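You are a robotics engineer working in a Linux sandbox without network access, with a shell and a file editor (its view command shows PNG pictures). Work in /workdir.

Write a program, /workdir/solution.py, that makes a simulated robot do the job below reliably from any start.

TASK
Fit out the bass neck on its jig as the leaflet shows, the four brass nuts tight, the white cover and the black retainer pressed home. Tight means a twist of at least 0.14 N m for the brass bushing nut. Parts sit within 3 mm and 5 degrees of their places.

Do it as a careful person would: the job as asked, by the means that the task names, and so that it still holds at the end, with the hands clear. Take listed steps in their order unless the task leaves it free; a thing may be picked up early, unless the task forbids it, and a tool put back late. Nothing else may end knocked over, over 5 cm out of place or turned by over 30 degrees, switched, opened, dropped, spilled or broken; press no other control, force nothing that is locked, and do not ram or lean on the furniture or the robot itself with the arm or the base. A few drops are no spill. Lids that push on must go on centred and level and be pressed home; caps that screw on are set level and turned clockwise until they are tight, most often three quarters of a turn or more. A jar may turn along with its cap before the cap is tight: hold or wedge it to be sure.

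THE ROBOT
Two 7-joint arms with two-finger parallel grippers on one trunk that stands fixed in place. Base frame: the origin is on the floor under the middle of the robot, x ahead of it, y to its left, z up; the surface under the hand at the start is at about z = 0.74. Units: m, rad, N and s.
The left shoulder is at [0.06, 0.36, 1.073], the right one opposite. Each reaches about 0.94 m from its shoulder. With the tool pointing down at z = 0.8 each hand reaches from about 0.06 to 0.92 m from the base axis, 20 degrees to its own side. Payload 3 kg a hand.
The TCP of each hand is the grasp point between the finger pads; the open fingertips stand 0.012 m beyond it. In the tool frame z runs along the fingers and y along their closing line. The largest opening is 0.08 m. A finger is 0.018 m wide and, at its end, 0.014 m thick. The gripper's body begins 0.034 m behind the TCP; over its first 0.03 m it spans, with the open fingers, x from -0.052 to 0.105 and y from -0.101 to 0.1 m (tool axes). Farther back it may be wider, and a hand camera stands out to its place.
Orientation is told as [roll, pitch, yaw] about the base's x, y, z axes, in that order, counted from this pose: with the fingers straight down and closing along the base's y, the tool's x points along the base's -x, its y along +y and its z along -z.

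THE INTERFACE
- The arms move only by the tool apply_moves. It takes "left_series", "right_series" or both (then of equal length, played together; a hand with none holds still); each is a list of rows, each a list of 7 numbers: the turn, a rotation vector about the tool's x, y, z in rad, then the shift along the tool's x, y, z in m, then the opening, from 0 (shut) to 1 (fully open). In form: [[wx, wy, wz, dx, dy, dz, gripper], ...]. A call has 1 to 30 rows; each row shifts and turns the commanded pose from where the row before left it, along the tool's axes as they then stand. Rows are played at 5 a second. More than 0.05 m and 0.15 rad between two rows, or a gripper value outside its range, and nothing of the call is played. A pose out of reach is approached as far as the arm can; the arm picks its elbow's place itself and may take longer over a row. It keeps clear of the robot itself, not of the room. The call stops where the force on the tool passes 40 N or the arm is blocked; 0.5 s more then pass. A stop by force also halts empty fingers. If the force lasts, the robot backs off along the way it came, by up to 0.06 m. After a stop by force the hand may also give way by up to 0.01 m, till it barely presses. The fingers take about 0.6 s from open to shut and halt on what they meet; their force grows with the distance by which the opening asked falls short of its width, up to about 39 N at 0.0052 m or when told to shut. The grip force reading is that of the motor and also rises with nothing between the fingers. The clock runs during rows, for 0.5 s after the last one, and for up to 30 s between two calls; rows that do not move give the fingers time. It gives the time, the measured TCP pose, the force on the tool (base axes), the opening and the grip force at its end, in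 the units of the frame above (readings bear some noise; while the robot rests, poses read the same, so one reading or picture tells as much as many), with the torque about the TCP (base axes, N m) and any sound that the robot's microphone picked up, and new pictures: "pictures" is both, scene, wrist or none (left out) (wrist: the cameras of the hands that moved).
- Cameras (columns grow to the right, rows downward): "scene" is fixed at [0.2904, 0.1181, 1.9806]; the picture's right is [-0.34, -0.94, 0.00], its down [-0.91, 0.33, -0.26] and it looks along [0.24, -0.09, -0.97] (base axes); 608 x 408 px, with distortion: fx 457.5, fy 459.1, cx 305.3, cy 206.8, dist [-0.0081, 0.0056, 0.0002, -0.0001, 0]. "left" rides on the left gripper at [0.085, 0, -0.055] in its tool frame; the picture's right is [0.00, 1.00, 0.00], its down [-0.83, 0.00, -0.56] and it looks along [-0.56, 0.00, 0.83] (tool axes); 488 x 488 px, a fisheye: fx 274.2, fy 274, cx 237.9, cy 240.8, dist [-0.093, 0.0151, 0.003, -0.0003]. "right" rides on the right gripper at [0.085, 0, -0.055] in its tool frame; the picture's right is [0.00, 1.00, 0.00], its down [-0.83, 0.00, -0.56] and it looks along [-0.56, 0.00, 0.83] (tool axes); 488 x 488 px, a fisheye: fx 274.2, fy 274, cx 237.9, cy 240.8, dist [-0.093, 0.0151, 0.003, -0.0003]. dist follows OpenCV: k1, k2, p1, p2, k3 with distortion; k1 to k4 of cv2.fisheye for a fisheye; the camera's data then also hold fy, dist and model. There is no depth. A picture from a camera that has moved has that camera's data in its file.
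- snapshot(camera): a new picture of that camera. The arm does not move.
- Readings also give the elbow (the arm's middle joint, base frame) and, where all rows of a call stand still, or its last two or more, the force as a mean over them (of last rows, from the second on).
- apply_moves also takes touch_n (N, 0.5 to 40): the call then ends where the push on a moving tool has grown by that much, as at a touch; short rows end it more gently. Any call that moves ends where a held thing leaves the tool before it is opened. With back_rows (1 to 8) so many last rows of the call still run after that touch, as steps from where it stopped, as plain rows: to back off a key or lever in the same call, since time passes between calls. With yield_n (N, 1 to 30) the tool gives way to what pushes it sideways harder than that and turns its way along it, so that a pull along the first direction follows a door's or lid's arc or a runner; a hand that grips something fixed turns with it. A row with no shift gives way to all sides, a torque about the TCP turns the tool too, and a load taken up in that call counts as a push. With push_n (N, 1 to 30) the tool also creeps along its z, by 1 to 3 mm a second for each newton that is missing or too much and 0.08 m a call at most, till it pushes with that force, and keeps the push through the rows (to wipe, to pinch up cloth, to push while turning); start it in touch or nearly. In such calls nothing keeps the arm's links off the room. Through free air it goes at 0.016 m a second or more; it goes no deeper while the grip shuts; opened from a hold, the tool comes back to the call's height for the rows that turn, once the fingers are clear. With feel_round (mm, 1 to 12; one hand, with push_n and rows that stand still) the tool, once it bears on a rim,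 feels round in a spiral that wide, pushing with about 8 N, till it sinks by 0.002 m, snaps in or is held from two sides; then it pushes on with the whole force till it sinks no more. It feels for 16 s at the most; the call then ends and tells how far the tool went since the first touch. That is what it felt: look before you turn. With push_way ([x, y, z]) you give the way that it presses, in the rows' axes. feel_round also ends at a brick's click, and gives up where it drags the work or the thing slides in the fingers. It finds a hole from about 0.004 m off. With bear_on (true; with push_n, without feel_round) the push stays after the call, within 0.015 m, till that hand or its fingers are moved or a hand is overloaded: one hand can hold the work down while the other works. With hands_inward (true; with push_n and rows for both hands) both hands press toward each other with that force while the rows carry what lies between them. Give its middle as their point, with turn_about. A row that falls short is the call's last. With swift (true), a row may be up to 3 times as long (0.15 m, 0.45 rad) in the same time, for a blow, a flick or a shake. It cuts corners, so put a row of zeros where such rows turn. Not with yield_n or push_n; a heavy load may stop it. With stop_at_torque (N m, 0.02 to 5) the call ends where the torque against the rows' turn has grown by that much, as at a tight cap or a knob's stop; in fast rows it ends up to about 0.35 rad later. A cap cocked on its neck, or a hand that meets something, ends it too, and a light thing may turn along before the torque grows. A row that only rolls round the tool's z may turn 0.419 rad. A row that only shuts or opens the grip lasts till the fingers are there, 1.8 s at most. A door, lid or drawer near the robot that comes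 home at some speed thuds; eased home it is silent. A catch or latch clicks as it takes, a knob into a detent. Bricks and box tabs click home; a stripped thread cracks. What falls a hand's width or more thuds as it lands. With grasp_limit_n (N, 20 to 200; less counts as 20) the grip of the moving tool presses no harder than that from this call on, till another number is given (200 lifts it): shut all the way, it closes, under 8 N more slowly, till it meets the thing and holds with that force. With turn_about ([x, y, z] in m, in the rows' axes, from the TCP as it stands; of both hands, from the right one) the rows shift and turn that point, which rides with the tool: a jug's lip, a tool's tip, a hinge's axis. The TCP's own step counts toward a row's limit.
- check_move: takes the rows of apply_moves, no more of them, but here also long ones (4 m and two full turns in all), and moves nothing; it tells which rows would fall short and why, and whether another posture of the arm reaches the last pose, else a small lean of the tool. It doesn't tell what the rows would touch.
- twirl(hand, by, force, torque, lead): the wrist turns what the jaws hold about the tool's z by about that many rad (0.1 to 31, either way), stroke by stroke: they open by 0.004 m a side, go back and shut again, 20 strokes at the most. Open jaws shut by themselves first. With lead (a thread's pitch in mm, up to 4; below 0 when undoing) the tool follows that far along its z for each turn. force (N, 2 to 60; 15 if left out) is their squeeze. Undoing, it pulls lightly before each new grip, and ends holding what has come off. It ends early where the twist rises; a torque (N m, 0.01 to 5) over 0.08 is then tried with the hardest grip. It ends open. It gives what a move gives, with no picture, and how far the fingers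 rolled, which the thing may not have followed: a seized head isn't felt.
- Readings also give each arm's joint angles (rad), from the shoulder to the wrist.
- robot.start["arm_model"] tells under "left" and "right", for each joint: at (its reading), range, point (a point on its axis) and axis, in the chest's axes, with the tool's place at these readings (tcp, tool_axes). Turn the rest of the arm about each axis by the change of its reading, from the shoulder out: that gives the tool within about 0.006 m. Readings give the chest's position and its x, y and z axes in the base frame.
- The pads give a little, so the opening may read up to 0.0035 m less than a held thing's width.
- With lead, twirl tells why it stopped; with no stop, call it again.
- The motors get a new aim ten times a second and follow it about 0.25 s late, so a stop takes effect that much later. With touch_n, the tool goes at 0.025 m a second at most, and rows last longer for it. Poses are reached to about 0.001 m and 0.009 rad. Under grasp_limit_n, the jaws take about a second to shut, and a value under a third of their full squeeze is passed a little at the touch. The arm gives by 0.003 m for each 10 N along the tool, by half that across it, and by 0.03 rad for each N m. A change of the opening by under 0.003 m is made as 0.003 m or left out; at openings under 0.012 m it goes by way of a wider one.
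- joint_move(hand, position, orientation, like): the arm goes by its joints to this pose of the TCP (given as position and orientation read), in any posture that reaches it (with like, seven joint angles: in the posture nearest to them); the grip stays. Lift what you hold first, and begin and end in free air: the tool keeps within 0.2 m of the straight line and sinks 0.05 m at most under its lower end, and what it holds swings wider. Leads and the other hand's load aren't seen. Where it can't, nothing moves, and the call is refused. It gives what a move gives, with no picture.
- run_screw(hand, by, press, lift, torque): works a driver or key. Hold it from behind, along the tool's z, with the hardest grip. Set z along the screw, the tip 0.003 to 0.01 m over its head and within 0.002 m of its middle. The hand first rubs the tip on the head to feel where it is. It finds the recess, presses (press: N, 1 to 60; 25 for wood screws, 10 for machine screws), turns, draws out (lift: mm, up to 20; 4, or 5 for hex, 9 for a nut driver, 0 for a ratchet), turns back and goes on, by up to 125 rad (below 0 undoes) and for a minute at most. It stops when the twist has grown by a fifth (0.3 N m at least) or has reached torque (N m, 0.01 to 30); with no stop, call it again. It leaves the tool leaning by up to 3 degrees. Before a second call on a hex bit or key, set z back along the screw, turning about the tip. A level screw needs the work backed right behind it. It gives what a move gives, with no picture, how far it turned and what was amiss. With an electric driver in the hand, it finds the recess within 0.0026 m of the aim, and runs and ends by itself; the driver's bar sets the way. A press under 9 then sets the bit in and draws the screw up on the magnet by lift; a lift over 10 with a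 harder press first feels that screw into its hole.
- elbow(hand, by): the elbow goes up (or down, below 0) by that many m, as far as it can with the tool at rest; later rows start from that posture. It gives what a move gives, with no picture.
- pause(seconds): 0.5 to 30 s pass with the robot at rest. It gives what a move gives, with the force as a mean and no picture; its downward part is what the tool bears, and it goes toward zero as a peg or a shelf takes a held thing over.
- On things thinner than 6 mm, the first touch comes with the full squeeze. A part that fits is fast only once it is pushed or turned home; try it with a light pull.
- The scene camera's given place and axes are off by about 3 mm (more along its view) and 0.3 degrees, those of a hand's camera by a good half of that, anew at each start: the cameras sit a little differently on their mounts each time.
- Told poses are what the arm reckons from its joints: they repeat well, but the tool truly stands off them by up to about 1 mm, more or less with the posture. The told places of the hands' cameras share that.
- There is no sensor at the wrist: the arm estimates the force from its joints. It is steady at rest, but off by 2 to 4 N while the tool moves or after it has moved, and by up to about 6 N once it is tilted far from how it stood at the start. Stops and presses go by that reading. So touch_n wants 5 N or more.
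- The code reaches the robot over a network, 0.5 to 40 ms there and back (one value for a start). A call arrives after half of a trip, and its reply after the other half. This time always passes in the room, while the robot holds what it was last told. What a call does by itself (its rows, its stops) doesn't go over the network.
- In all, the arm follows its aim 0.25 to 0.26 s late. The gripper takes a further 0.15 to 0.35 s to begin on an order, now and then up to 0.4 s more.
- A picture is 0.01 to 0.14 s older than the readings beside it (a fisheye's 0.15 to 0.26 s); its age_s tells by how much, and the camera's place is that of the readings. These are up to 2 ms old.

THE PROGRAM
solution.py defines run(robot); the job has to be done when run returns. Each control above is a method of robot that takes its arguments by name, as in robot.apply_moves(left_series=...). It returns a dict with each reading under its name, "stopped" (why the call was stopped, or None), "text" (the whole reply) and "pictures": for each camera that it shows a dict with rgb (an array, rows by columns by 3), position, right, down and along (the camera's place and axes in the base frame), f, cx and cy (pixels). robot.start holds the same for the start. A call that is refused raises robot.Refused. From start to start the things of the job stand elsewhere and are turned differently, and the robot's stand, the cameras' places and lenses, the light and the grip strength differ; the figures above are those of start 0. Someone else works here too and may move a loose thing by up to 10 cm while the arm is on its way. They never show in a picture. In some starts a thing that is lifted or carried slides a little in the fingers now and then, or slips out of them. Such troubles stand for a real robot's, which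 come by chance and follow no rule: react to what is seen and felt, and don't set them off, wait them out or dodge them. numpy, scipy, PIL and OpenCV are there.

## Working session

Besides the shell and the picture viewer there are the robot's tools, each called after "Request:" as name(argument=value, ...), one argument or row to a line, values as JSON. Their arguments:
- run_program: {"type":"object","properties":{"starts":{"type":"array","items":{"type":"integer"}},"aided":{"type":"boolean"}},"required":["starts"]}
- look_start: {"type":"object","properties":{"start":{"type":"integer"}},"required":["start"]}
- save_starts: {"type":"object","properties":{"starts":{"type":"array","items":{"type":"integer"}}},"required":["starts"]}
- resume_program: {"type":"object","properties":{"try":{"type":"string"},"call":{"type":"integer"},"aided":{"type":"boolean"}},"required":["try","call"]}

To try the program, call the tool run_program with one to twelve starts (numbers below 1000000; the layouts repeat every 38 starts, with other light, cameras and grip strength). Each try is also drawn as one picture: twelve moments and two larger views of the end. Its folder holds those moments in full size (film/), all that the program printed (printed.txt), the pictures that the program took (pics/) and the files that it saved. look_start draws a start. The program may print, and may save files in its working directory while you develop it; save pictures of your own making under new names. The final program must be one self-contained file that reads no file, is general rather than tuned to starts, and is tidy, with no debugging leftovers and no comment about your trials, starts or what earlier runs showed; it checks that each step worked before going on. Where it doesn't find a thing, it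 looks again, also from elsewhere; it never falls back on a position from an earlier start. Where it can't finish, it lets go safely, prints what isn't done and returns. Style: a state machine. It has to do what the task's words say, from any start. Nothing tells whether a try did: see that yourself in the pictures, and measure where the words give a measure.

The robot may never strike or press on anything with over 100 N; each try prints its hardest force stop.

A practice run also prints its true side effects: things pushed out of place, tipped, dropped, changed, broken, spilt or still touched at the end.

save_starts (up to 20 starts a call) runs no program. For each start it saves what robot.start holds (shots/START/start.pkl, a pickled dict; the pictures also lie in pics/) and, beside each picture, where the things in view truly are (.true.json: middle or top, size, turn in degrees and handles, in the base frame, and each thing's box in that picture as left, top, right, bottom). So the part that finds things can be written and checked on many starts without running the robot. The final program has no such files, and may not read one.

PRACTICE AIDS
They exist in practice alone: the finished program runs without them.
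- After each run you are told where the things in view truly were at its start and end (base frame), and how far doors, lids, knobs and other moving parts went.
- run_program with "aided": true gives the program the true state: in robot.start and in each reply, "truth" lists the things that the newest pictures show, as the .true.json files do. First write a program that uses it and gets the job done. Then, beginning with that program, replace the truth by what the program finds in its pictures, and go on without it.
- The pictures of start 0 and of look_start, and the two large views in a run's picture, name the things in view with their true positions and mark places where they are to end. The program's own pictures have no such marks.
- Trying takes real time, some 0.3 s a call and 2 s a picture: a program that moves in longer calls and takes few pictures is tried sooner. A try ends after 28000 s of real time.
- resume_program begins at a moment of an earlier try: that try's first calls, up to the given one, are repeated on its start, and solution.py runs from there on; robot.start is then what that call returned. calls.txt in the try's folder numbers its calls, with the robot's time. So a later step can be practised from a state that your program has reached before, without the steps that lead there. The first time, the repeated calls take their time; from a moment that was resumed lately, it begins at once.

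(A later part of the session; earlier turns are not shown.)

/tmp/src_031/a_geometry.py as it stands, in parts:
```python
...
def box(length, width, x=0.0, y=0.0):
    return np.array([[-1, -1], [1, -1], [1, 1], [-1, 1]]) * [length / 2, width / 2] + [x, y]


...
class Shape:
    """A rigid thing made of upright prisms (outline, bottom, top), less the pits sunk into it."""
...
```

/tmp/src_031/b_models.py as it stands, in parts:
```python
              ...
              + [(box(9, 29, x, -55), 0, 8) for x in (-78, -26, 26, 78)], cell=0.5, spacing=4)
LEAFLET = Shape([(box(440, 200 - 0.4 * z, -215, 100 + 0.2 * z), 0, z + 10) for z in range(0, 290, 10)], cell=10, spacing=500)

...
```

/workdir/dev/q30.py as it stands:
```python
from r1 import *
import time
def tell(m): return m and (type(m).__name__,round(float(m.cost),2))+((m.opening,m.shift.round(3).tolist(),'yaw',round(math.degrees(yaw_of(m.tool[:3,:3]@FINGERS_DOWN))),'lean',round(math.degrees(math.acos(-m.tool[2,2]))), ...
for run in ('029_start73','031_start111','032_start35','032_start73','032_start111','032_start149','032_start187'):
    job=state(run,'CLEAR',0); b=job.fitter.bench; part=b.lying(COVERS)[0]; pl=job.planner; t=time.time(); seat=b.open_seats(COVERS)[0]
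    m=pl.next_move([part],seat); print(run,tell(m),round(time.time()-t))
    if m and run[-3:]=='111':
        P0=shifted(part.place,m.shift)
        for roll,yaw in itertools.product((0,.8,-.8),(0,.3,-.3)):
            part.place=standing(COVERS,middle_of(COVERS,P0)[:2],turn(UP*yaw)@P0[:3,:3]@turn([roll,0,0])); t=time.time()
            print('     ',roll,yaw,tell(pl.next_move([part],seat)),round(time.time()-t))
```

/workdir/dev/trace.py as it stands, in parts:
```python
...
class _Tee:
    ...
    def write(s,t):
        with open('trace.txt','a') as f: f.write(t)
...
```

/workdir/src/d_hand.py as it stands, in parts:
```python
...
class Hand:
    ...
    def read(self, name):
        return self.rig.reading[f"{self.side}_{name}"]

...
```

```bash
cd /workdir; cat src/g_planner.py
```

```text
# ---------------------------------------------------------------- ways to hold a part

NECKS = Kind("neck", NECK, 1, [UP], 360, None, None)

# A pinch: the spot between the pads and their closing directions (degrees) in the part's frame, the width there, how
# far the fingertips may reach past the spot (mm), a penalty, whether the part can be put in its seat that way, and by
# how much the width may shrink as the part turns to the pads.
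Pinch = collections.namedtuple("Pinch", "spot yaws width depths penalty fitting give", defaults=[0])
ALL_ROUND, ACROSS, ALONG = range(0, 360, 15), (90, 270), (0, 180)
PINCHES = {
    NECKS: [Pinch((x - 320, 0, -2), ACROSS, 48.6 - x / 27, (4,), abs(x) / 20, True) for x in (0, 25, -25)],
    HEADS: [Pinch((0, 0, 26), ALL_ROUND, 13.7, (9, 5), 0, True), Pinch((0, 0, 8), ACROSS, 26, (6, 2), 1, False)]
    + [Pinch((0, y, 7), ALONG, 23.6, (4.5, 2), 1, False) for y in (-9, 9)],
    WASHERS: [Pinch((0, 0, 0.75), ALL_ROUND, 22.6, (3.75,), 0, True),
              Pinch((0, 0, 0.75), ALL_ROUND, 22.6, (0.75,), 2.5, True)],
    NUTS: [Pinch((0, 0, 4), range(0, 360, 60), 19, (2.5, 1.5, 0.5), 0, True),
           Pinch((0, 0, 4), range(15, 360, 30), 21.2, (2.5, 0.5), 0.8, True, 2.2),
           Pinch((0, 0, 4), range(30, 360, 60), 21.9, (4, 2.5), 0.8, True, 2.9)],
    BONES: [Pinch((x, 0, 8.5), ACROSS, 5, (2.2, 1), abs(x) / 15, True) for x in (0, -10, 10)]
    + [Pinch((0, 0, 9.6), ACROSS, 5, (0.9,), 1, True), Pinch((0, 0, 5.6), ALONG, 40, (4, 1.7, 0.5), 0.5, False)],
    RETAINERS: [Pinch((0, 0, 17), ALL_ROUND, 18.8, (4.5, 2.2), 0, True), Pinch((0, 0, 11.6), ALL_ROUND, 9, (2,), 0.3, False),
                Pinch((0, 0, 5), ALL_ROUND, 4.9, (2.5,), 0.8, False)],
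    COVERS: [Pinch((-10, 0, 8.25), ACROSS, 21.6, (3.2, 1.55), 0, True),
             Pinch((0.15, 0, 8.25), ALONG, 40.1, (4, 1.55), 0.3, False)],
}

# How a part is seated: how far above its final place it is let go (mm), how widely it is felt into place if it does not
# go straight down (mm), with what force, and whether it has pegs, which may land on the headstock's face.
Seating = collections.namedtuple("Seating", "release feel force pegs")
SEATING = {NECKS: Seating(0, 0, 0, False), HEADS: Seating(0, 3, 8, False), WASHERS: Seating(3.5, 2, 6, False),
           NUTS: Seating(6.3, 0, 0, False), BONES: Seating(0, 2, 8, False), RETAINERS: Seating(2, 0, 0, True),
           COVERS: Seating(2, 2, 12, True)}

# How far a part may lean (rad) when it is set down, and still right itself.
SWAY = {HEADS: 0.34, WASHERS: 1.1, NUTS: 0.7, BONES: 0.22, RETAINERS: 0, COVERS: 0}

# A grip: the tool's pose in the part's frame, the width, a penalty, whether it serves for seating, and the pinch's give.
Grip = collections.namedtuple("Grip", "tool width penalty fitting give", defaults=[0])


def opening_for(width):
    return width + 6 * MM if width < 45 * MM else max(width, 70 * MM)


@functools.cache
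def grips_of(kind):
    """Every grip in which only the pads meet the part."""
    grips = []
    for pinch in PINCHES[kind]:
        spot, width = np.array(pinch.spot) * MM, pinch.width * MM
        for yaw, pitch in itertools.product(pinch.yaws, range(0, 360, 5)):
            axes = pointing(math.radians(yaw - 90), math.radians(pitch))
            points = (kind.shape.points - spot) @ axes / MM
            wide = np.abs(points[:, 1]) > pinch.width / 2 + 0.7
            for depth, side in itertools.product(pinch.depths, (0, -6, 6)):
                x, z = np.abs(points[:, 0] + side), points[:, 2] + 12 - depth
                if not (wide & (x < 10) & (z < 12.3) | (x < 21) & (z < -31)).any():
                    penalty = pinch.penalty + 0.15 * (pinch.depths[0] - depth) + 0.05 * abs(side)
                    tool = pose(spot - axes @ [side, 0, 12 - depth] * MM, axes)
                    grips.append(Grip(tool, width, penalty, pinch.fitting, pinch.give * MM))
    return grips


# ---------------------------------------------------------------- room for the hands

def skin(boxes, spacing):
    """Points over the faces of the boxes."""
    found = []
    for low, high in boxes:
        grid = np.stack(np.meshgrid(*(np.linspace(a, b, math.ceil((b - a) / spacing) + 1) for a, b in zip(low, high))), -1)
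        found.append(grid[((grid == low) | (grid == high)).any(-1)])
    return np.vstack(found)


def swept_fingers(width, opening):
    """The boxes that the fingers pass through from one width to the other."""
    both = np.array([finger_boxes(width), finger_boxes(opening)])
    return np.stack([both[:, :, 0].min(0), both[:, :, 1].max(0)], 1)


BODY_SKIN, NO_LOAD = skin(BODY_BOXES, 12 * MM), np.zeros((0, 3))


def is_small(load):
    return 0 < np.abs(load).max(initial=0) < 0.1


def taut(heights):
    """The indices at which a string bends that is drawn taut over a row of posts of these heights."""
    bends = [0]
    while bends[-1] < len(heights) - 1:
        rises = heights[bends[-1] + 1:] - heights[bends[-1]]
        slopes = rises / np.arange(1, len(rises) + 1)
        bends.append(bends[-1] + 1 + np.flatnonzero(slopes > slopes.max() - 0.05 * MM)[-1])
    return bends


class Room:
    """Tells where the hand fits among the things of a terrain."""

    def __init__(self, terrain):
        self.terrain = terrain
        self.grown = functools.cache(lambda margin: terrain.grown(margin * MM))

    def headroom(self, margin, tools, points):
        """How far the lowest of the tool's points stays above things widened by the margin (mm), at each of the poses."""
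        found = []
        for batch in np.array_split(tools, 1 + len(tools) * len(points) // 50000):
            placed = points @ batch[:, :3, :3].transpose(0, 2, 1) + batch[:, None, :3, 3]
            found.append((placed[..., 2] - self.grown(margin).at(placed)).min(1))
        return np.concatenate(found)

    def crowding(self, tools, width):
        """How close the hand comes to things when it grips that width at these poses; infinite where it would hit them."""
        boxes, cost = swept_fingers(width, opening_for(width)), np.full(len(tools), np.inf)
        corners = ((1, skin(boxes, 1), -0.2), (4, skin(BODY_BOXES, 1), 3))
        faces, free = ((1, skin(boxes, 4 * MM), -0.2), (4, BODY_SKIN, 3)), np.arange(len(tools))
        for margin, points, least in corners + faces:
            free = free[self.headroom(margin, tools[free], points) > least * MM]
        opened = skin(finger_boxes(opening_for(width)), 4 * MM)
        near_misses = ((2, opened, -0.2, 1), (4, opened, -0.2, 0.5), (9, BODY_SKIN, 6, 1))
        cost[free] = sum(toll * (self.headroom(margin, tools[free], points) < least * MM)
                         for margin, points, least, toll in near_misses)
        return cost

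    def in_free_air(self, tools, opening, load=NO_LOAD):
        """By how much the hand and its load have more than enough height at these poses."""
        points = np.vstack([skin(finger_boxes(opening), 9 * MM), BODY_SKIN, load])
        return self.headroom(9, np.array(tools), points) - 12 * MM

    def stations(self, hand, corners, load):
        """The poses that lead by way of the corners over everything: up, across and down, or with a small load as low
        as the things on the way allow. Also how much the arm has to spare of its reach."""
        legs = [hand.between(a, b, hand.rows_needed(a, b, 0.07))[1:] for a, b in itertools.pairwise(corners)]
        way = np.array(corners[:1] + [one for leg in legs for one in leg])
        spare = self.in_free_air(way, max(hand.opening, hand.width), load)
        needed = ndimage.maximum_filter1d(way[:, 2, 3] - spare, 3)
        heights = np.maximum(way[:, 2, 3], needed if is_small(load) else max((way[:, 2, 3] - spare)[spare < 0], default=0))
        bends = taut(heights)
        way[:, 2, 3] = np.interp(range(len(way)), bends, heights[bends])
        kept = np.union1d(bends, np.cumsum([len(leg) for leg in legs]))
        return list(way[kept]) + corners[-1:], hand.spare_reach(way).min()

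    def route(self, hand, target, load):
        """Stations that take the hand to the target, if need be nearer to its shoulder or farther from it."""
        routes = []
        for pull in (0, 0.06, -0.08, 0.12, 0.2):
            corners = [hand.aim] + [hand.drawn_in(end, pull) for end in (hand.aim, target) if pull] + [target]
            stations, spare = self.stations(hand, corners, load)
            legs = [gap(a, b) for a, b in itertools.pairwise([hand.aim] + stations)]
            length = sum(far for far, _ in legs) + (spare < 3 * MM)
            routes.append((length, [station for station, leg in zip(stations, legs) if max(leg) > 0.5 * MM] or [target]))
            if length < gap(hand.aim, target)[0] + 0.15:
                break
        return min(routes, key=lambda route: route[0])[1]

    def viewpoints(self, hand, spot, distance, count):
        """The cost and the poses of so many clear views of the spot from different sides."""
        ranges, yaws, pitches = (1, 1.35, 1.7), np.radians(range(0, 360, 30)), (-0.2, 0.1, 0.35)
        choices = list(itertools.product(ranges, yaws, pitches))
        tools = np.array([camera_on(spot, distance * far, yaw, pitch) for far, yaw, pitch in choices])
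        eyes = (tools @ CAMERA_SEAT)[:, :3, 3]
        around = spot + np.array([[0, 0, 0], [1, 1, 0], [1, -1, 0], [-1, 1, 0], [-1, -1, 0]]) * 8 * MM
        around[:, 2] = np.maximum(around[:, 2], self.terrain.at(around))
        hidden = np.array([self.terrain.hides(around, eye).mean() for eye in eyes])
        turning = np.abs(hand.wrist(tools) - hand.wrist(hand.aim))
        cost = hand.strain(tools) + 5 * hidden + 0.1 * turning + [2 * (far - 1) - 1.5 * pitch for far, _, pitch in choices]
        cost[self.in_free_air(tools, WIDE_OPEN) < 0] = np.inf
        total, chosen = 0, []
        for _ in range(count):
            best = cost.argmin()
            total += cost[best]
            chosen.append(tools[best])
            cost += 20 * np.maximum(unit(eyes - spot) @ unit(eyes[best] - spot) - 0.75, 0)
        return total, chosen


# ---------------------------------------------------------------- choosing hands and grips

Hold = collections.namedtuple("Hold", "cost hand grip place")

# The poses at which the right and the left hand meet, tip to tip, to pass a part on.
MEETING = {"right": pose([0.4, 0, 0.97], pointing(math.pi / 2, -math.pi / 2)),
           "left": pose([0.4, 0, 0.97], turn([-math.pi / 2, 0, 0]) @ pointing())}


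def distrust(tools, shunned):
    """A cost for each of the poses that is turned much like one of those that are shunned."""
    return sum(1.5 * ((tools[..., :3, :3] * tool[:3, :3]).sum((-1, -2)) > 2.85) for tool in shunned)


def holds(hand, grips, places, room, shunned=()):
    """The grips in which the hand can have the part at one of the places, each with the best of them; the best first."""
    found = []
    for width in sorted({grip.width for grip in grips}):
        alike = [grip for grip in grips if grip.width == width]
        tools = np.array(places)[None] @ np.array([grip.tool for grip in alike])[:, None]
        cost = hand.strain(tools) + 0.4 * (hand.side == "left") + distrust(tools, shunned)
        possible = np.isfinite(cost) & (cost <= np.sort(cost, 1)[:, min(7, len(places) - 1), None])
        cost[~possible] = np.inf
        cost[possible] += room.crowding(tools[possible], width)
        found += [Hold(row.min() + grip.penalty, hand, grip, places[row.argmin()])
                  for grip, row in zip(alike, cost) if np.isfinite(row.min())]
    return sorted(found, key=lambda hold: hold.cost)


def best_carry(picks, goals, room, seating):
    """Of the picks, the one whose grip also serves best at one of the goals: (cost, pick, put), or None."""
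    picks, best = [pick for pick in picks if pick.grip.fitting or not seating], None
    for first in range(0, len(picks), 60):
        if best and picks[first].cost > best[0]:
            break
        for hand in {pick.hand: None for pick in picks[first:first + 60]}:
            batch = {id(pick.grip): pick for pick in picks[first:first + 60] if pick.hand is hand}
            for put in holds(hand, [pick.grip for pick in batch.values()], goals, room):
                pick = batch[id(put.grip)]
                cost = pick.cost + put.cost - put.grip.penalty
                best = (cost, pick, put) if not best or cost < best[0] else best
    return best


def fingers_clash(a, b, margin):
    """Whether two hands come within the margin (mm) of each other when they hold a part in these grips."""
    points = apply(inverse(a.tool) @ b.tool, skin([*swept_fingers(b.width, opening_for(b.width)), BODY_BOXES[0]], 3 * MM))
    boxes = [*swept_fingers(a.width, opening_for(a.width)), *BODY_BOXES]
    return any(((points > low - margin * MM) & (points < high + margin * MM)).all(1).any() for low, high in boxes)


def best_handover(picks, puts):
    """The pick and the put with the other hand whose grips lie best for passing the part on: (cost, pick, put), or None."""
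    pairs = []
    for giver, taker in (("right", "left"), ("left", "right")):
        givers, takers = ([hold for hold in group if hold.hand.side == side][:1500]
                          for group, side in ((picks, giver), (puts, taker)))
        if givers and takers:
            facing = (inverse(MEETING[giver]) @ MEETING[taker])[:3, :3]
            wanted = np.array([(hold.grip.tool[:3, :3] @ facing).ravel() for hold in givers])
            offered = np.array([hold.grip.tool[:3, :3].ravel() for hold in takers])
            off = np.arccos(np.clip((wanted @ offered.T - 1) / 2, -1, 1))
            cost = np.add.outer([hold.cost for hold in givers], [hold.cost for hold in takers])
            cost += np.where(off < 0.85, off, np.inf)
            for i, j in zip(*np.unravel_index(np.argsort(cost, None)[:300], cost.shape)):
                pairs += [(cost[i, j], givers[i], takers[j])] if np.isfinite(cost[i, j]) else []
    pairs.sort(key=lambda pair: pair[0])
    found = (next(((cost + toll, a, b) for cost, a, b in pairs if not fingers_clash(a.grip, b.grip, margin)), None)
             for margin, toll in ((1.5, 0), (0.3, 1)))
    return min(filter(None, found), key=lambda pair: pair[0], default=None)
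```

```bash
cd /workdir; sed -n 1,330p src/i_skills.py
```

```text
# ---------------------------------------------------------------- looking about

# The heights (mm) above their final places at which parts may stand in their seats.
HEIGHTS = {WASHERS: (0, 2), NUTS: (0, 3, 6), RETAINERS: (0, 2), COVERS: (0.5, 2)}
# The share of its edges that has to show for a part to count as seated; less will do once it was felt to be fast.
PROOF = {HEADS: 0.46, WASHERS: 0.4, NUTS: 0.5, BONES: 0.6, RETAINERS: 0.5, COVERS: 0.55}


def calibration_views(hand, spot):
    views = ((0, 0.3, 0.17), (-1.57, 0.2, 0.15), (-2.6, 0, 0.17), (1.2, 0.2, 0.15), (0, -0.1, 0.15))
    return [camera_on(spot, distance, yaw * hand.sign, pitch) for yaw, pitch, distance in views]


def survey_views(spot):
    views = ((-0.1, 0.05, 0), (-0.1, -0.15, 0), (-0.1, -0.35, 0), (0.12, -0.35, 1.6), (0.12, -0.17, 2.6), (0.1, 0.03, 2.6))
    return [camera_on(np.r_[spot[:2] + [x, y], TABLE], 0.26, yaw, 0.35) for x, y, yaw in views]


class Scout:
    """Moves the hands about above the bench and keeps what is known of it up to date.

    doubt is the spot to look at if the step in hand fails.
    """

    def __init__(self, rig):
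        self.rig, self.bench, self.doubt, self.vain_searches = rig, None, None, 0

    def travel(self, hand, target, room=None, load=NO_LOAD):
        """Takes the hand and the points of its load over everything to the target. A cramped arm starts afresh."""
        room, speed = room or Room(self.bench.terrain()), 0.15 if len(load) else 0.24
        arrived = hand.follow(room.route(hand, target, load), speed)
        if not arrived and not self.rig.reading["stopped"] and (is_small(load) or not len(load)):
            if not hand.follow(room.route(hand, hand.parking, load), speed) and not self.rig.reading["stopped"]:
                raised = shifted(hand.aim, UP * max(1 - hand.aim[2, 3], 0))
                hand.go(hand.drawn_in(raised, 0.1 * np.sign(hand.extent - 0.5)), speed)
            if hand.pose[2, 3] > 0.95:
                hand.unwind()
                arrived = hand.follow(room.route(hand, target, load), speed)
        if not arrived:
            raise Trouble(f"the {hand.side} hand did not get to where it should")

    def park(self, hand, room=None):
        if not hand.is_parked:
            self.travel(hand, hand.parking, room)
        if hand.is_wound_up:
            hand.unwind()

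    def use(self, hand):
        """Gets the other hand out of this one's way, and this one into its usual posture."""
        self.park(self.rig.other(hand))
        if hand.is_wound_up:
            self.park(hand)
        return hand

    def pictures_from(self, hand, tools, room):
        """Pictures from these poses, each moved toward the shoulder or away from it as far as reach and room demand."""
        pictures, hand.opening = [], WIDE_OPEN
        for tool in tools:
            choices = np.array([hand.drawn_in(tool, by * MM) for by in sorted(range(-60, 300, 5), key=abs)])
            good = (hand.spare_reach(choices) > 20 * MM) & (room.in_free_air(choices, WIDE_OPEN) > 0)
            if good.any():
                self.travel(hand, choices[good.argmax()], room)
                pictures.append(hand.look())
        return pictures

    def look_at(self, spot, distance, count):
        """Pictures of the spot from so many sides, by the hand that gets there best."""
        room = Room(self.bench.terrain())
        views = {hand: room.viewpoints(hand, spot, distance, count) for hand in self.rig.hands}
        hand = min(views, key=lambda hand: views[hand][0] + count * hand.is_parked)
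        return self.pictures_from(self.use(hand), views[hand][1], room)

    def overview(self, attempt):
        """A picture of each hand from high above, at each attempt from somewhere else."""
        self.rig.go({hand: pose([0.5, 0.125 + 0.275 * hand.sign + 0.03 * attempt, 1.1], pointing(0, 0.15 - 0.1 * attempt))
                     for hand in self.rig.hands})
        return [hand.look() for hand in self.rig.hands]

    def survey(self, attempt):
        """Finds the jig, sets both cameras right by its plate, and finds everything else."""
        overview = self.overview(attempt)
        rough = spot_plate(overview[:1])
        if rough is None:
            raise Trouble("the jig is not in sight")
        self.bench = bench = Bench(rough, find_leaflet(overview, rough))
        room, plates = Room(bench.terrain()), []
        for hand in (self.rig.left, self.rig.right):
            pictures = self.pictures_from(self.use(hand), calibration_views(hand, rough[:3, 3]), room)
            found = calibrate(pictures, rough)
            if found is None:
                raise Trouble("the jig's plate does not show clearly")
            bench.jig, hand.mount = found
            plates.append(bench.jig[:3, 3])
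        if np.linalg.norm(plates[1] - plates[0]) > 3.5 * MM:
            raise Trouble("the two cameras disagree about the jig's place")
        self.rig.left.offset += plates[1] - plates[0]
        overview[0].place = overview[0].told @ hand.mount
        wide = overview[:1] + self.pictures_from(hand, survey_views(bench.jig[:3, 3]), room)
        pictures += wide[1:]
        bench.leaflet, bench.corner = find_leaflet(wide, bench.jig), find_table_corner(wide, bench.jig)
        bench.board, neck = find_board(pictures, bench.jig), find_neck(overview[:1] + pictures)
        if bench.board is None or neck is None:
            raise Trouble("the neck or the parts board is not in sight")
        bench.neck = Part(NECKS, neck)
        self.find_missing(pictures, Plan(bench.corner + 8 * MM, bench.jig[:2, 3] + [0.33, 0.25], 1.5 * MM))

    def examine(self, part, pictures):
        """Books the loose part anew from close up, or strikes it off; the new pictures join the others."""
        close = self.look_at(part.middle, 0.15, 2 + (part.kind is BONES))
        self.bench.strike_off(part)
        terrain = self.bench.terrain()
        views = close + best_pictures(pictures, part.middle, terrain, 1)
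        seen = identify(part.kind, part.middle, views, terrain, True, part.place)
        pictures += close
        if seen.score > LIKELY:
            self.bench.enter(Part(part.kind, seen.place))

    def find_missing(self, pictures, plan, thorough=0):
        """Books the missing parts that the pictures show; doubtful or leaning ones get a closer look."""
        for _ in range(3):
            terrain = self.bench.terrain()
            for part in self.bench.passed_over:
                terrain.add(part.kind.shape, part.place)
            found = find_parts(self.bench.missing(), plan, pictures, terrain, self.bench.last_seen, thorough)
            parts = [Part(seen.kind, seen.place) for seen in found]
            self.bench.loose += parts
            expected = self.bench.missing()
            for seen, part in zip(found, parts):
                if seen.score < SURE or seen.kind is BONES or not is_level(seen.place):
                    self.examine(part, pictures)
            if self.bench.missing() == expected:
                break

    def seen_in(self, seat, pictures, guesses=()):
        """The part that the pictures show lying as it should in the seat, or None."""
        kind, place, terrain = seat.kind, self.bench.place_of(seat), self.bench.terrain(seat.part)
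        views = best_pictures(pictures, place[:3, 3], terrain, 3)
        guesses = [*guesses] + [shifted(place, UP * height * MM) @ likeness for height in HEIGHTS.get(kind, (0,))
                                for likeness in likenesses(kind)[:4 if kind is NUTS else 1]]
        loose = slack(1.2, 0.5 * len(views), 1.5, 4 * (kind.period > 10))
        fits = [fit(kind.shape, guess, views, loose, (4, 3, 2, 1.5), terrain) for guess in guesses]
        askew = [pose(place[:3, 3] + UP * 2.5 * MM, lean @ place[:3, :3]) for lean in LEANS[:8] if kind is HEADS]
        fits += [fit(kind.shape, guess, views, slack(2, 1.5, 6, 4), (5, 3, 2, 2, 1.5), terrain) for guess in askew]
        fits.sort(key=lambda one: -one.support)
        for seen in fits:
            part, least = Part(kind, seen.place), max(PROOF[kind] - 0.12 * seat.fastened, fits[0].support - 0.06)
            if seen.support > least and self.bench.sits_in(part, seat) and tones_fit(kind, seen.place, views):
                return part
        return None

    def confirm(self, seat, pictures, guesses=()):
        """Makes sure that a part lies in the seat, from these pictures or else from new ones."""
        self.doubt = self.bench.place_of(seat)[:3, 3]
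        seat.part = self.seen_in(seat, pictures, guesses) or self.seen_in(seat, self.look_at(self.doubt, 0.15, 2), guesses)
        if not seat.part:
            seat.fastened, self.bench.last_seen[seat.kind] = False, self.bench.place_of(seat)
            raise Trouble(f"the {seat.kind.name} does not lie in its seat as it should")

    def anchor(self, pictures):
        """Corrects the place of the neck on the jig, if it is there, from pictures taken from several sides."""
        neck = self.bench.neck
        if self.bench.is_done(NECKS):
            place = best_fit(HEAD, [neck.place], pictures, slack(2, 0.3, 0.2, 0.5), 0.4)
            neck.place = neck.place if place is None else place

    def review(self, kinds, along=0):
        """Looks the headstock's place over from three sides, so many mm along it, and the seats of these kinds."""
        pictures = self.look_at(apply(self.bench.jig, [along * MM, 0, HEAD_TOP - PLATE_TOP]), 0.16, 3)
        self.anchor(pictures)
        for seat in self.bench.seats:
            if seat.kind in kinds:
                self.confirm(seat, pictures, [seat.part.place])

    def follow_board(self, pictures):
        """Finds the parts board anew if the pictures show it. If it has been shifted, the parts on it have gone along."""
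        bench, middle = self.bench, self.bench.board[:3, 3]
        views = [picture for picture in nearest(pictures, middle, 3) if np.linalg.norm(picture.eye - middle) < 0.38]
        if len(views) > 1:
            place = fit_board([bench.board], views)
            place = find_board(pictures + self.look_at(middle, 0.25, 3), bench.jig) if place is None else place
            if place is not None and np.abs(apply(place, BOARD.corners) - apply(bench.board, BOARD.corners)).max() > 2 * MM:
                bench.shift_board(place)

    def search_near(self, spot):
        """Takes stock round the spot: of the parts that should lie there, the seats that are due and the missing parts."""
        bench, middle = self.bench, np.r_[np.maximum(spot[:2], self.bench.corner + 60 * MM), TABLE + 20 * MM]
        pictures = self.look_at(middle, 0.22, 3)
        self.follow_board(pictures)
        for part in [part for part in bench.loose if np.abs(part.middle - middle)[:2].max() < 0.15]:
            terrain = bench.terrain(part)
            views = best_pictures(pictures, part.middle, terrain, 3)
            if views:
                seen, *rivals = (refine(part.kind, guess, views, terrain, part.kind.rests_level(part.place))
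                                 for guess in [part.place] + beside(part.place))
                least = max(LIKELY, *(rival.score - 0.06 for rival in rivals))
                if seen.score < least or gap(seen.place, part.place)[0] > 2.5 * MM:
                    bench.strike_off(part)
                elif np.linalg.norm((part.middle - spot)[:2]) < 5 * MM:
                    self.examine(part, pictures)
        due = next((seat.kind for seat in bench.seats if not seat.part), None)
        for seat in bench.open_seats(due):
            if due in bench.missing() and np.linalg.norm((bench.place_of(seat)[:3, 3] - middle)[:2]) < 0.1:
                seat.part = self.seen_in(seat, pictures)
        self.find_missing(pictures, bench.around(middle, 0.16), 5)

    def search_for(self, kind):
        """Looks where such a part was last seen and then over the whole table, patch by patch, till one turns up."""
        bench, lacking = self.bench, self.bench.missing()[kind]
        patches = [bench.jig[:3, 3] + [x, y, 0] for y in (-0.15, -0.38, 0.08, 0.3, 0.52) for x in (-0.13, 0.1)]
        if kind in bench.last_seen:
            last = middle_of(kind, bench.last_seen[kind])
            patches = [last] + sorted(patches, key=lambda spot: np.linalg.norm(spot - last))
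        for spot in patches:
            self.search_near(spot)
            if bench.missing().get(kind, 0) < lacking:
                return
        bench.failures, bench.passed_over = [], []
        self.vain_searches += 1
        raise Trouble(f"a {kind.name} is nowhere to be seen")

    def search_for_neck(self):
        neck = self.bench.neck
        place = find_neck(self.look_at(neck.place[:3, 3], 0.25, 2))
        place = find_neck(self.overview(0)) if place is None else place
        if place is None:
            raise Trouble("the neck is not in sight")
        neck.place = place
        place = best_fit(HEAD, [place], self.look_at(place[:3, 3], 0.16, 2), slack(4, 4, 2, 2), 0.35)
        neck.place = neck.place if place is None else place


# ---------------------------------------------------------------- handling parts

HOVER, LANDING, NUT_FLATS = 42 * MM, 11 * MM, 19 * MM


def backed_off(tool, by):
    return tool @ pose([0, 0, -by])


# How a part may have slipped in the fingers: across them, along them, or swinging. For each the shifts along the tool's
# x and z (mm) and the turns about its y (degrees) to try, and how far a fit may then go in these three.
SLIPS = [([(x, 0, 0) for x in (-6, -4, -2, 2, 4, 6)], (1.5, 0.3, 1)),
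         ([(0, z, 0) for z in (-3, 2, 4, 7, 10)], (0.5, 1.5, 1)),
         ([(0, 0, angle) for angle in (-30, -18, -7, 7, 18, 30)], (0.6, 0.6, 6))]


class Load:
    """A part in a hand.

    held is its pose in the tool's frame, width its width there, origin where it was picked up. felt tells that a touch
    has shown how far down it reaches.
    """

    def __init__(self, hand, part, held, width):
        self.hand, self.part, self.held, self.width = hand, part, held, width
        self.squeezed, self.origin, self.felt = min(hand.width, width), part.place, False

    @property
    def grip(self):
        return Grip(inverse(self.held), self.width, 0, True)

    def is_there(self):
        return self.hand.width > max(self.squeezed - 3.5 * MM, 0.5 * self.squeezed)

    def tool_for(self, place, above=0.0):
        return shifted(place, UP * above) @ inverse(self.held)

    def foot(self, held):
        """The lowest corner of the part, if it were held so, in the tool's frame."""
        corners = apply(held, self.part.kind.shape.corners)
        return corners[(corners @ self.hand.pose[2, :3]).argmin()]

    def bears_on(self, height):
        """Takes in that a face at that height has stopped the part, unless it is deeper; tells how far off it was."""
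        above = apply(self.hand.pose, self.foot(self.held))[2] - height
        if above > -1.5 * MM:
            self.held, self.felt = shifted(self.held, -above * self.hand.pose[2, :3]), True
        return above

    def correct(self, picture):
        """Corrects the pose in the hand from a picture of that hand. The fewer edges show, the clearer a slip has to be."""
        kind, view, up = self.part.kind, [picture.from_tool()], self.hand.pose[2, :3]
        points = apply(self.held, kind.shape.points)
        pinched = (np.abs(points[:, 0]) < 9 * MM) & (np.abs(points[:, 2] - 2 * MM) < 10 * MM)
        pinch = points[pinched].sum(0) / max(pinched.sum(), 1)
        yaws, found = (0, -0.12, 0.12, -0.25, 0.25) if kind.period > 10 else (0,), []
        unmoved = ([(0, 0, 0)], (0.25, 0.8, 1) if kind is RETAINERS else (0.6, 0.3, 1))
        for steps, (across, along, swing) in [unmoved] + SLIPS:
            across, along = (1.5, 0.1) if self.felt else (across, along)
            loose = np.r_[np.array([across, 0.3, along]) * MM, np.radians([0.7, swing, 2 * (kind.period > 10)])]
            for (x, z, angle), yaw in itertools.product(steps, yaws):
                pivot = pinch + np.array([x, 0, z]) * MM
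                guess = pose(pivot, turn([0, math.radians(angle), 0])) @ pose(-pinch) @ self.held @ pose(yaw=yaw)
                if self.felt:
                    guess = shifted(guess, up * (up @ (self.foot(self.held) - self.foot(guess))))
                    pivot = self.foot(guess)
                found.append((fit(kind.shape, guess, view, loose, (3, 2, 1.5, 1.5), pivot=pivot), x == z == angle == 0))
        expected = max(found[0][0].count, 15)
        scores = [seen.support * min(seen.count / expected, 1) + still * (0.03 + 3 / expected) for seen, still in found]
        self.held, self.felt = found[np.argmax(scores)][0].place, False


class Handler(Scout):
    """Picks parts up, passes them on, drags them and sets them down. failed holds the tool's poses that did not serve."""

    def __init__(self, rig):
        super().__init__(rig)
        self.load, self.failed = None, []

    @contextlib.contextmanager
    def trying(self, tool):
        try:
            yield
        except Trouble:
            self.failed.append(tool)
            raise

    def check_hold(self):
        if not self.load.is_there():
            raise Trouble(f"the {self.load.part.kind.name} has slipped out of the fingers")

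    def carry(self, target):
        load, part = self.load, self.load.part
        try:
            self.travel(load.hand, target, Room(self.bench.terrain(part)), apply(load.held, part.kind.shape.points[::3]))
        finally:
            self.check_hold()
```

```bash
cd /workdir; python3 - <<'E'
import re
p='src/b_models.py'; s=open(p).read()
s=s.replace("LEAFLET = Shape([(box(440, 200 - 0.4 * z, -215, 100 + 0.2 * z), 0, z + 10) for z in range(0, 290, 10)], cell=10, spacing=500)",
"LEAFLET = Shape([(box(440, 200 - 0.56 * z, -215, 100 + 0.28 * z), 0, z + 5) for z in range(0, 290, 5)], cell=10, spacing=500)")
open(p,'w').write(s)
E
dev/build.sh; cd dev; time timeout 500 python3 q30.py
```

```text
2610 solution.py
029_start73 None 2
031_start111 None 2
032_start35 None 2
032_start73 None 2
032_start111 None 2
032_start149 None 2
032_start187 None 2
real	0m16.976s
user	0m16.799s
sys	0m0.368s
```

```bash
cd /workdir; sed -n 330,700p src/i_skills.py; cat dev/q31.py
```

```text
            self.check_hold()

    def hover_over(self, hand, part, relative):
        """Brings the hand over a pose that is given in the part's frame."""
        self.doubt = part.middle
        with self.trying(part.place @ relative):
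            self.travel(hand, shifted(backed_off(part.place @ relative, 15 * MM), UP * 30 * MM))

    def make_sure_of(self, part, picture):
        """Corrects the place of a part that should lie under the hand."""
        loose = slack(2, 0.1, 0, 4) if part.kind.rests_level(part.place) else slack(1, 0.5, 2, 3)
        terrain = self.bench.terrain(part)
        seen, *rivals = (fit(part.kind.shape, guess, [picture], loose, (6, 4, 3, 2, 1.5), terrain)
                         for guess in [part.place] + beside(part.place))
        rivals = [rival for rival in rivals if rival.count > 0.8 * seen.count and gap(rival.place, seen.place)[0] > MM]
        least = max([0.3 if part.kind in (HEADS, RETAINERS) else 0.42] + [rival.support - 0.08 for rival in rivals])
        if seen.count > 15 and (seen.support < least or gap(seen.place, part.place)[0] > 4 * MM):
            raise Trouble(f"the {part.kind.name} is not where it was")
        part.place = seen.place

    def grasp(self, hand, part, grip):
        """Shuts the fingers on the part that lies between them, but not as far as the block on which a washer lies.

        Fingers that rub on the bench may be stopped on their way.
        """
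        miss = (inverse(hand.pose) @ part.place @ grip.tool)[:3, 3] * [1, 0, 1]
        for _ in range(3):
            if hand.set_opening(grip.width - 7 * MM if part.kind is WASHERS else 0):
                break
        if not grip.width - grip.give - 3.4 * MM < hand.width < grip.width + (1.5 if grip.fitting else 4) * MM:
            hand.set_opening(opening_for(max(grip.width, hand.width)))
            raise Trouble(f"the fingers did not shut on the {part.kind.name} as they should")
        return Load(hand, part, pose(miss) @ inverse(grip.tool), grip.width)

    def lift(self, hand, part, grip):
        """Lowers the open fingers round the part, takes hold of it and lifts it a little."""
        tool = part.place @ grip.tool
        grazing = Room(self.bench.terrain(part)).headroom(1, tool[None], skin(finger_boxes(grip.width), 1))[0] < 0.7 * MM
        with self.trying(tool):
            arrived = hand.go(backed_off(tool, 15 * MM), 0.1)
            if not arrived or hand.ease_to(shifted(tool, -UP * 1.2 * MM * grazing)) > (1.5 + grazing) * MM:
                raise Trouble(f"the fingers were stopped short of the {part.kind.name}")
            self.load = self.grasp(hand, part, grip)
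            hand.go(shifted(hand.aim, UP * 15 * MM), 0.04)
            self.check_hold()

    def pick_up(self, part, pick):
        hand = self.use(pick.hand)
        hand.opening = opening_for(pick.grip.width)
        self.hover_over(hand, part, pick.grip.tool)
        self.make_sure_of(part, hand.look())
        self.lift(hand, part, pick.grip)

    def let_go(self):
        """Opens the fingers and takes them away."""
        load, self.load = self.load, None
        hand = load.hand
        load.part.place = hand.pose @ load.held
        hand.set_opening(opening_for(load.width))
        hand.follow([backed_off(hand.aim, 15 * MM), shifted(backed_off(hand.aim, 15 * MM), UP * 30 * MM)], 0.1)

    def set_down(self, place):
        """Sets the load down on the bench and looks how it has come to lie."""
        load, hand, self.doubt = self.load, self.load.hand, place[:3, 3]
        self.carry(load.tool_for(place, HOVER))
        load.correct(hand.look())
        hand.go(load.tool_for(place, 8 * MM), 0.08)
        hand.ease_to(load.tool_for(place, -0.5 * MM), 6)
        self.let_go()
        self.examine(load.part, [hand.look()])

    def drag(self, drag):
        """Draws the part along, under the shut fingers or in front of an open one, and looks how it has come to lie."""
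        hand, part, relative = self.use(drag.hand), drag.part, inverse(drag.part.place) @ drag.tool
        hand.opening = drag.opening
        self.hover_over(hand, part, relative)
        self.make_sure_of(part, hand.look())
        hand.go(shifted(part.place @ relative, UP * 12 * MM), 0.1)
        hand.ease_to(shifted(part.place @ relative, -UP * 2 * MM * (not drag.opening)), 5)
        start, before = hand.pose, part.middle
        if drag.opening:
            hand.ease_to(shifted(hand.aim, drag.shift + 3 * MM * unit(drag.shift)), 10)
        else:
            rows = hand.rows(start, shifted(start, drag.shift), math.ceil(np.linalg.norm(drag.shift) / (6 * MM)))
            hand.push_down(6, [hand.row()] * 3 + rows)
        part.place = shifted(part.place, (hand.pose - start)[:3, 3] * [1, 1, 0])
        hand.go(shifted(hand.aim, UP * HOVER), 0.1)
        self.examine(part, [hand.look()])
        if not any(np.linalg.norm(one.middle - part.middle) < np.linalg.norm(one.middle - before)
                   for one in self.bench.lying(part.kind)):
            self.failed.append(start)

    def pass_on(self, taker, grip):
        """Passes the load to the other hand, which takes it in that grip."""
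        load, giver, part = self.load, self.load.hand, self.load.part
        ahead = pose([max(self.bench.corner[0] - 0.32, 0), 0, 0])
        waiting = {hand: ahead @ pose([0.44, 0.25 * hand.sign, 1], pointing()) for hand in (giver, taker)}
        given, taken = ahead @ MEETING[giver.side] @ load.held, ahead @ MEETING[taker.side] @ inverse(grip.tool)
        place = nudged(given, step_between(given, taken) / 2)
        spare = Room(self.bench.terrain(part)).in_free_air([load.tool_for(place), backed_off(place @ grip.tool, 0.12)], 0.05)
        place = shifted(place, UP * max(20 * MM - spare.min(), 0))
        taker.opening = opening_for(grip.width)
        self.carry(waiting[giver])
        self.travel(taker, waiting[taker])
        try:
            if not giver.go(load.tool_for(place), 0.15):
                raise Trouble(f"the {giver.side} hand did not get to the meeting place")
            load.correct(giver.look())
            place = giver.pose @ load.held
            if not taker.follow([backed_off(place @ grip.tool, by) for by in (0.12, 0.04)]):
                raise Trouble(f"the {taker.side} hand did not get to the meeting place")
            self.check_hold()
            part.place = fit(part.kind.shape, place, [taker.look()], slack(1.2, 1.2, 1.5, 1.5), (6, 4, 3, 2, 1.5)).place
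            taker.go(backed_off(part.place @ grip.tool, 12 * MM), 0.08)
            if taker.ease_to(part.place @ grip.tool) > 1.5 * MM:
                raise Trouble(f"the fingers were stopped short of the {part.kind.name}")
            self.load = self.grasp(taker, part, grip)
            giver.set_opening(opening_for(load.width + 3 * MM))
        finally:
            holder = self.load.hand
            for hand in (self.rig.other(holder), holder):
                if hand.aim[2, 2] > -0.9:
                    hand.follow([backed_off(hand.aim, 0.08), waiting[hand]], 0.15)
            self.park(self.rig.other(holder))
        self.check_hold()

    def rid_of_load(self):
        """Sets the load down wherever that can be done in the grip that the hand has."""
        load, hand, part = self.load, self.load.hand, self.load.part
        hand.go(shifted(hand.aim, UP * 25 * MM), 0.05)
        room = Room(self.bench.terrain(part))
        for lean, up in itertools.product((0, 0.3, 0.6, 0.9), part.kind.rests):
            places = [load.origin] if part.kind is NECKS else self.bench.resting_places(part, up, lean)
            puts = holds(hand, [load.grip], [shifted(place, UP * (3 + 10 * lean) * MM) for place in places], room)
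            if puts:
                self.carry(load.tool_for(puts[0].place, HOVER))
                break
        hand.ease_to(shifted(hand.aim, -UP * 0.15), 6)
        self.let_go()
        if part.kind is not NECKS:
            self.examine(part, [hand.look()])


# ---------------------------------------------------------------- seating and fastening

THREAD, SIXTH, MOST_STROKES = 1 * MM, math.pi / 3, 16
# The tries at a seat: shifts along the tool's x and y (mm) and a turn about the vertical.
TRIES = [(0, 0, 0), (0, 0, 0), (0.7, 0, 0.025), (-0.7, 0, -0.025), (0, 0, 0),
         (0, 0.6, 0), (0, -0.6, 0), (1.4, 0, 0), (-1.4, 0, 0)]
HAND_SPACE = Shape([(disc(300), 0, 150)], cell=10, spacing=500)


class Fitter(Handler):
    """Puts parts into their seats and fastens them."""

    def drift(self, seat, picture):
        """How far from its booked place the picture shows the plate or headstock with this seat."""
        shape, place = (PLATE, self.bench.jig) if seat.kind is HEADS else (HEAD, self.bench.neck.place)
        terrain = self.bench.terrain(self.load.part)
        seen = fit(shape, place, [picture], slack(1, 0.3, 0.01, 0.1), (4, 3, 2, 1.5), terrain)
        return (seen.place - place)[:3, 3] * (seen.support > 0.45 and seen.count > 100)

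    def hover_at_seat(self, seat, goal):
        """Brings the load over its goal and looks at both; gives the goal, or one that now serves better, and its drift."""
        load, hand = self.load, self.load.hand
        self.carry(load.tool_for(goal, HOVER))
        picture = hand.look()
        load.correct(picture)
        room = Room(self.bench.terrain(load.part))
        if np.isinf(room.crowding(load.tool_for(goal, 3 * MM)[None], load.width)[0]):
            puts = holds(hand, [load.grip], [shifted(one, UP * 3 * MM) for one in self.bench.goals(seat)], room)
            if not puts:
                raise Trouble(f"the {seat.kind.name} lies badly in the fingers")
            goal = shifted(puts[0].place, -UP * 3 * MM)
            self.carry(load.tool_for(goal, HOVER))
        return goal, self.drift(seat, picture)

    def insert(self, seat, goal, attempt):
        """One try at taking the load down to its goal in the seat; tells whether it went in."""
        load, hand, how = self.load, self.load.hand, SEATING[seat.kind]
        x, y, yaw = TRIES[attempt]
        goal = nudged(goal, np.r_[hand.pose[:2, :2] @ [x, y] * MM, 0, UP * yaw])
        face, enough = goal[2, 3] - how.release * MM - seat.local[2, 3], (1.8 if how.pegs else 2.5) * MM

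        def still_to_go():
            return middle_of(seat.kind, hand.pose @ load.held)[2] - middle_of(seat.kind, goal)[2]

        if not hand.land(load.tool_for(goal, LANDING - how.release * MM), 0.3 * MM):
            return False
        hand.ease_to(shifted(hand.aim, -UP * (still_to_go() + 1.2 * MM)), speed=0.006 if how.pegs else 0.025)
        if how.pegs and still_to_go() > enough and load.bears_on(face) > 1.5 * MM:
            return False
        if how.feel and still_to_go() > enough - 0.5 * MM:
            hand.push_down(how.force, [hand.row()] * 3, feel_round=how.feel + attempt // 2)
            load.felt = False
        self.check_hold()
        return -3 * MM < still_to_go() < enough

    def seat_load(self, seat, goal):
        """Takes the load to its goal in the seat and leaves it there."""
        load, hand, self.doubt = self.load, self.load.hand, goal[:3, 3]
        for attempt in range(5 if SEATING[seat.kind].feel else len(TRIES)):
            goal, drift = self.hover_at_seat(seat, goal)
            if self.insert(seat, shifted(goal, drift), attempt):
                break
            hand.go(shifted(hand.aim, UP * 20 * MM), 0.05)
        else:
            raise Trouble(f"the {seat.kind.name} does not go into its seat")
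        self.let_go()
        self.bench.strike_off(load.part)
        self.confirm(seat, [hand.look()], [load.part.place])

    def watch_neck(self, spotter):
        """Brings the spotter's camera to where it sees the headstock, clear of the other hand; gives the room for it."""
        terrain = self.bench.terrain()
        terrain.add(HAND_SPACE, pose(self.rig.other(spotter).pose[:3, 3]))
        room, spotter.opening = Room(terrain), WIDE_OPEN
        self.travel(spotter, room.viewpoints(spotter, self.bench.neck.place[:3, 3], 0.16, 1)[1][0], room)
        return room

    def sight_neck(self, spotter, guesses):
        """Corrects the neck's place from a new picture."""
        place = best_fit(HEAD, guesses, [spotter.look()], slack(3, 3, 1, 0.7), 0.4)
        if place is None:
            raise Trouble("the neck is not where it should be")
        self.bench.neck.place = place
        if self.load:
            self.load.held = inverse(self.load.hand.pose) @ place

    def seat_neck(self, seat, pick):
        """One hand lays the neck over the posts while the other's camera guides it."""
        bench, neck, hand, spotter = self.bench, self.bench.neck, pick.hand, self.rig.other(pick.hand)
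        hand.opening = opening_for(pick.grip.width)
        self.hover_over(self.use(hand), neck, pick.grip.tool)
        room = self.watch_neck(spotter)
        self.sight_neck(spotter, [neck.place])
        self.park(spotter, room)
        self.lift(hand, neck, pick.grip)
        posts = [one.part.place[:3, 3] - bench.place_of(one)[:3, 3] for one in bench.seats if one.kind is HEADS]
        load, goal = self.load, shifted(bench.place_of(seat), np.mean(posts, 0) * [1, 1, 0])
        self.carry(load.tool_for(goal, 55 * MM))
        neck.place = hand.pose @ load.held
        room = self.watch_neck(spotter)
        self.sight_neck(spotter, [shifted(neck.place, UP * height * MM) for height in (0, -10, 10)])
        for attempt in range(5):
            aside = np.r_[disc(1.6, sides=4)[attempt - 1] * MM * (attempt > 0), 0]
            for above in (46, 28, 26)[2 * (attempt > 0):]:
                hand.go(load.tool_for(shifted(goal, aside), above * MM), 0.05)
                self.sight_neck(spotter, [hand.pose @ load.held])
            hand.go(load.tool_for(shifted(goal, aside), 25 * MM), 0.05)
            hand.go(shifted(hand.aim, -UP * 19 * MM), 0.02)
            self.sight_neck(spotter, [shifted(hand.pose @ load.held, UP * height * MM) for height in (0, 8, 16)])
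            if neck.place[2, 3] < goal[2, 3] + 17 * MM:
                break
        else:
            raise Trouble("the neck does not slip over the posts")
        hand.go(shifted(hand.aim, -UP * 6 * MM), 0.02)
        self.let_go()
        self.park(hand)
        views = [spotter.look()] + self.look_at(goal[:3, 3], 0.16, 2)
        place = best_fit(HEAD, [goal, neck.place], views, slack(2, 2, 1, 0.5), 0.4)
        if place is None or gap(place, goal)[0] > 3 * MM or gap(place, goal)[1] > 0.05:
            raise Trouble("the neck does not lie flat on the machine heads")
        neck.place, seat.part = place, neck

    def upright_at(self, place, yaws, width):
        """The hand and the pose, fingers down and turned by one of the yaws, that serve best at that place."""
        grips = [Grip(pose(axes=pointing(yaw)), width, 0, True) for yaw in yaws]
        room = Room(self.bench.terrain())
        found = [hold._replace(cost=hold.cost + 0.5 * hand.is_parked)
                 for hand in self.rig.hands for hold in holds(hand, grips, [place], room)]
        if not found:
            raise Trouble("neither hand gets there from straight above")
        best = min(found, key=lambda hold: hold.cost)
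        return self.use(best.hand), place @ best.grip.tool

    def press_home(self, seat):
        """Presses on the seated part with the shut fingers, harder if it does not snap in, and makes sure it is down."""
        self.doubt = seat.part.middle
        home = self.bench.place_of(seat) @ pose([0, 0, seat.kind.shape.corners[:, 2].max() + 12 * MM])
        hand, tool = self.upright_at(shifted(home, UP * 6 * MM), (math.pi / 2, -math.pi / 2), 0)
        hand.opening = 0
        self.travel(hand, shifted(tool, UP * 10 * MM))
        if hand.ease_to(shifted(tool, -UP * 7 * MM)) < 6 * MM:
            for force in (22, 28):
                hand.push_down(force, [hand.row()] * 8)
                if snapped := "snap" in self.rig.reading["text"]:
                    break
            seat.fastened = (hand.pose - home)[2, 3] < (2.5 if snapped else 1.5) * MM
        hand.go(shifted(hand.aim, UP * HOVER), 0.1)
        self.confirm(seat, [hand.look()])
        if not seat.fastened:
            self.bench.unseat(seat)
            raise Trouble(f"the {seat.kind.name} is not home")

    def tighten(self, seat):
        """Screws the nut down and makes sure of it. One that has not caught the thread is booked as loose again."""
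        self.doubt = seat.part.middle
        hand, tight = self.run_down(seat.part, middle_of(NUTS, self.bench.place_of(seat)))
        pictures = [hand.look()] + self.look_at(self.doubt, 0.15, 2)
        self.anchor(pictures)
        self.confirm(seat, pictures)
        height = seat.part.middle[2] - middle_of(NUTS, self.bench.place_of(seat))[2]
        seat.fastened = tight and height < 2.5 * MM
        if not tight and height > 4.5 * MM:
            self.bench.unseat(seat)
        elif not seat.fastened:
            raise Trouble("a nut is not down tight")

    def run_down(self, nut, final):
        """Turns the nut stroke by stroke till it forces the fingers apart; tells by which hand, and whether it did."""
        over = np.r_[(nut.middle + final)[:2] / 2, nut.middle[2] + 17.5 * MM]
        flats = math.atan2(nut.place[1, 0], nut.place[0, 0])
        hand, tool = self.upright_at(pose(over, yaw=flats), (np.arange(6) + 1.5) * SIXTH, NUT_FLATS)
        hand.opening = 27 * MM
        self.travel(hand, shifted(tool, UP * 25 * MM))
        if not hand.land(tool, 0.4 * MM) or hand.ease_to(shifted(tool, -UP * 8 * MM)) > 2 * MM:
            raise Trouble("the fingers were stopped short of the nut")
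        (low, high), turns = hand.last_joint_range + [0.05, -0.05], 0.0
        for _ in range(MOST_STROKES):
            height = max(nut.middle[2] - final[2] - THREAD * turns, 0)
            upright = pose(np.r_[over[:2], final[2] + 9.5 * MM + height], pointing(yaw_of(hand.pose[:3, :3] @ FINGERS_DOWN)))
            if gap(hand.pose, upright)[0] > 0.7 * MM:
                hand.go(upright, 0.02)
            hand.roll(-((hand.last_joint - low) // SIXTH) * SIXTH, 0.41)
            hand.set_opening(0, grasp_limit_n=27)
            start, gripped = hand.last_joint, 16 * MM < hand.width < 23 * MM
            tight = gripped and self.stroke(hand, high, height)
            turns += (hand.last_joint - start) / (2 * math.pi)
            hand.set_opening(27 * MM)
            if tight or not gripped or turns > 9:
                break
        hand.go(shifted(hand.aim, UP * HOVER), 0.1, grasp_limit_n=200)
        hand.roll((low + high) / 2 - hand.last_joint, 0.41)
        return hand, tight

    @staticmethod
    def stroke(hand, end, height):
        """Turns the held nut till the last joint is near the end, following the thread down; tells whether the nut is tight.

        Where the twist rises, small steps show whether the nut's corners part the fingers, which takes some 0.25 N m.
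        """
        narrowest, probes = hand.width, 0
        step, torque = (0.41, 0.22) if height > 2 * MM else (0.2, 0.17)
        for _ in range(40):
            angle = end - hand.last_joint
            if angle < 0.5 and not probes or angle < 0.1:
                break
            if probes:
                hand.roll(0.08, 0.04)
                probes -= 1
            elif not hand.roll(angle, step, THREAD * angle / (2 * math.pi) * (height > 0), stop_at_torque=torque):
                probes = 7
            if narrowest < NUT_FLATS + 0.3 * MM and hand.width > narrowest + 0.6 * MM:
                return True
            narrowest = min(narrowest, hand.width)
        return False
from r1 import *
for run in ('029_start73','031_start111'):
  job=state(run,'CLEAR',0); b=job.fitter.bench; part=b.lying(COVERS)[0]; P0=part.place
  pl=job.planner; h=pl.hands[0]; room=Room(b.terrain(part))
  for ang in range(-105,-30,15):
    way=np.array([math.cos(math.radians(ang)),math.sin(math.radians(ang)),0]); part.place=P0
    T,c=pl.sweeps(part,room,way)
    print(ang,[(round(math.degrees(yaw_of(t[:3,:3]@FINGERS_DOWN))),round(math.degrees(math.acos(-t[2,2]))),[round(h.spare_reach(shifted(t,way*d*MM))*1e3) for d in (0,24,48,80)],[bool(np.isfinite(h.strain(shifted(t,way*d*MM)))) for d in (24,48,80)]) for t in T])
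    o=[]
    for d in (16,24,32,40,48,80):
        part.place=shifted(P0,way*d*MM); o.append((d,len(pl.picks(part,room))))
    print('    picks',o)
```

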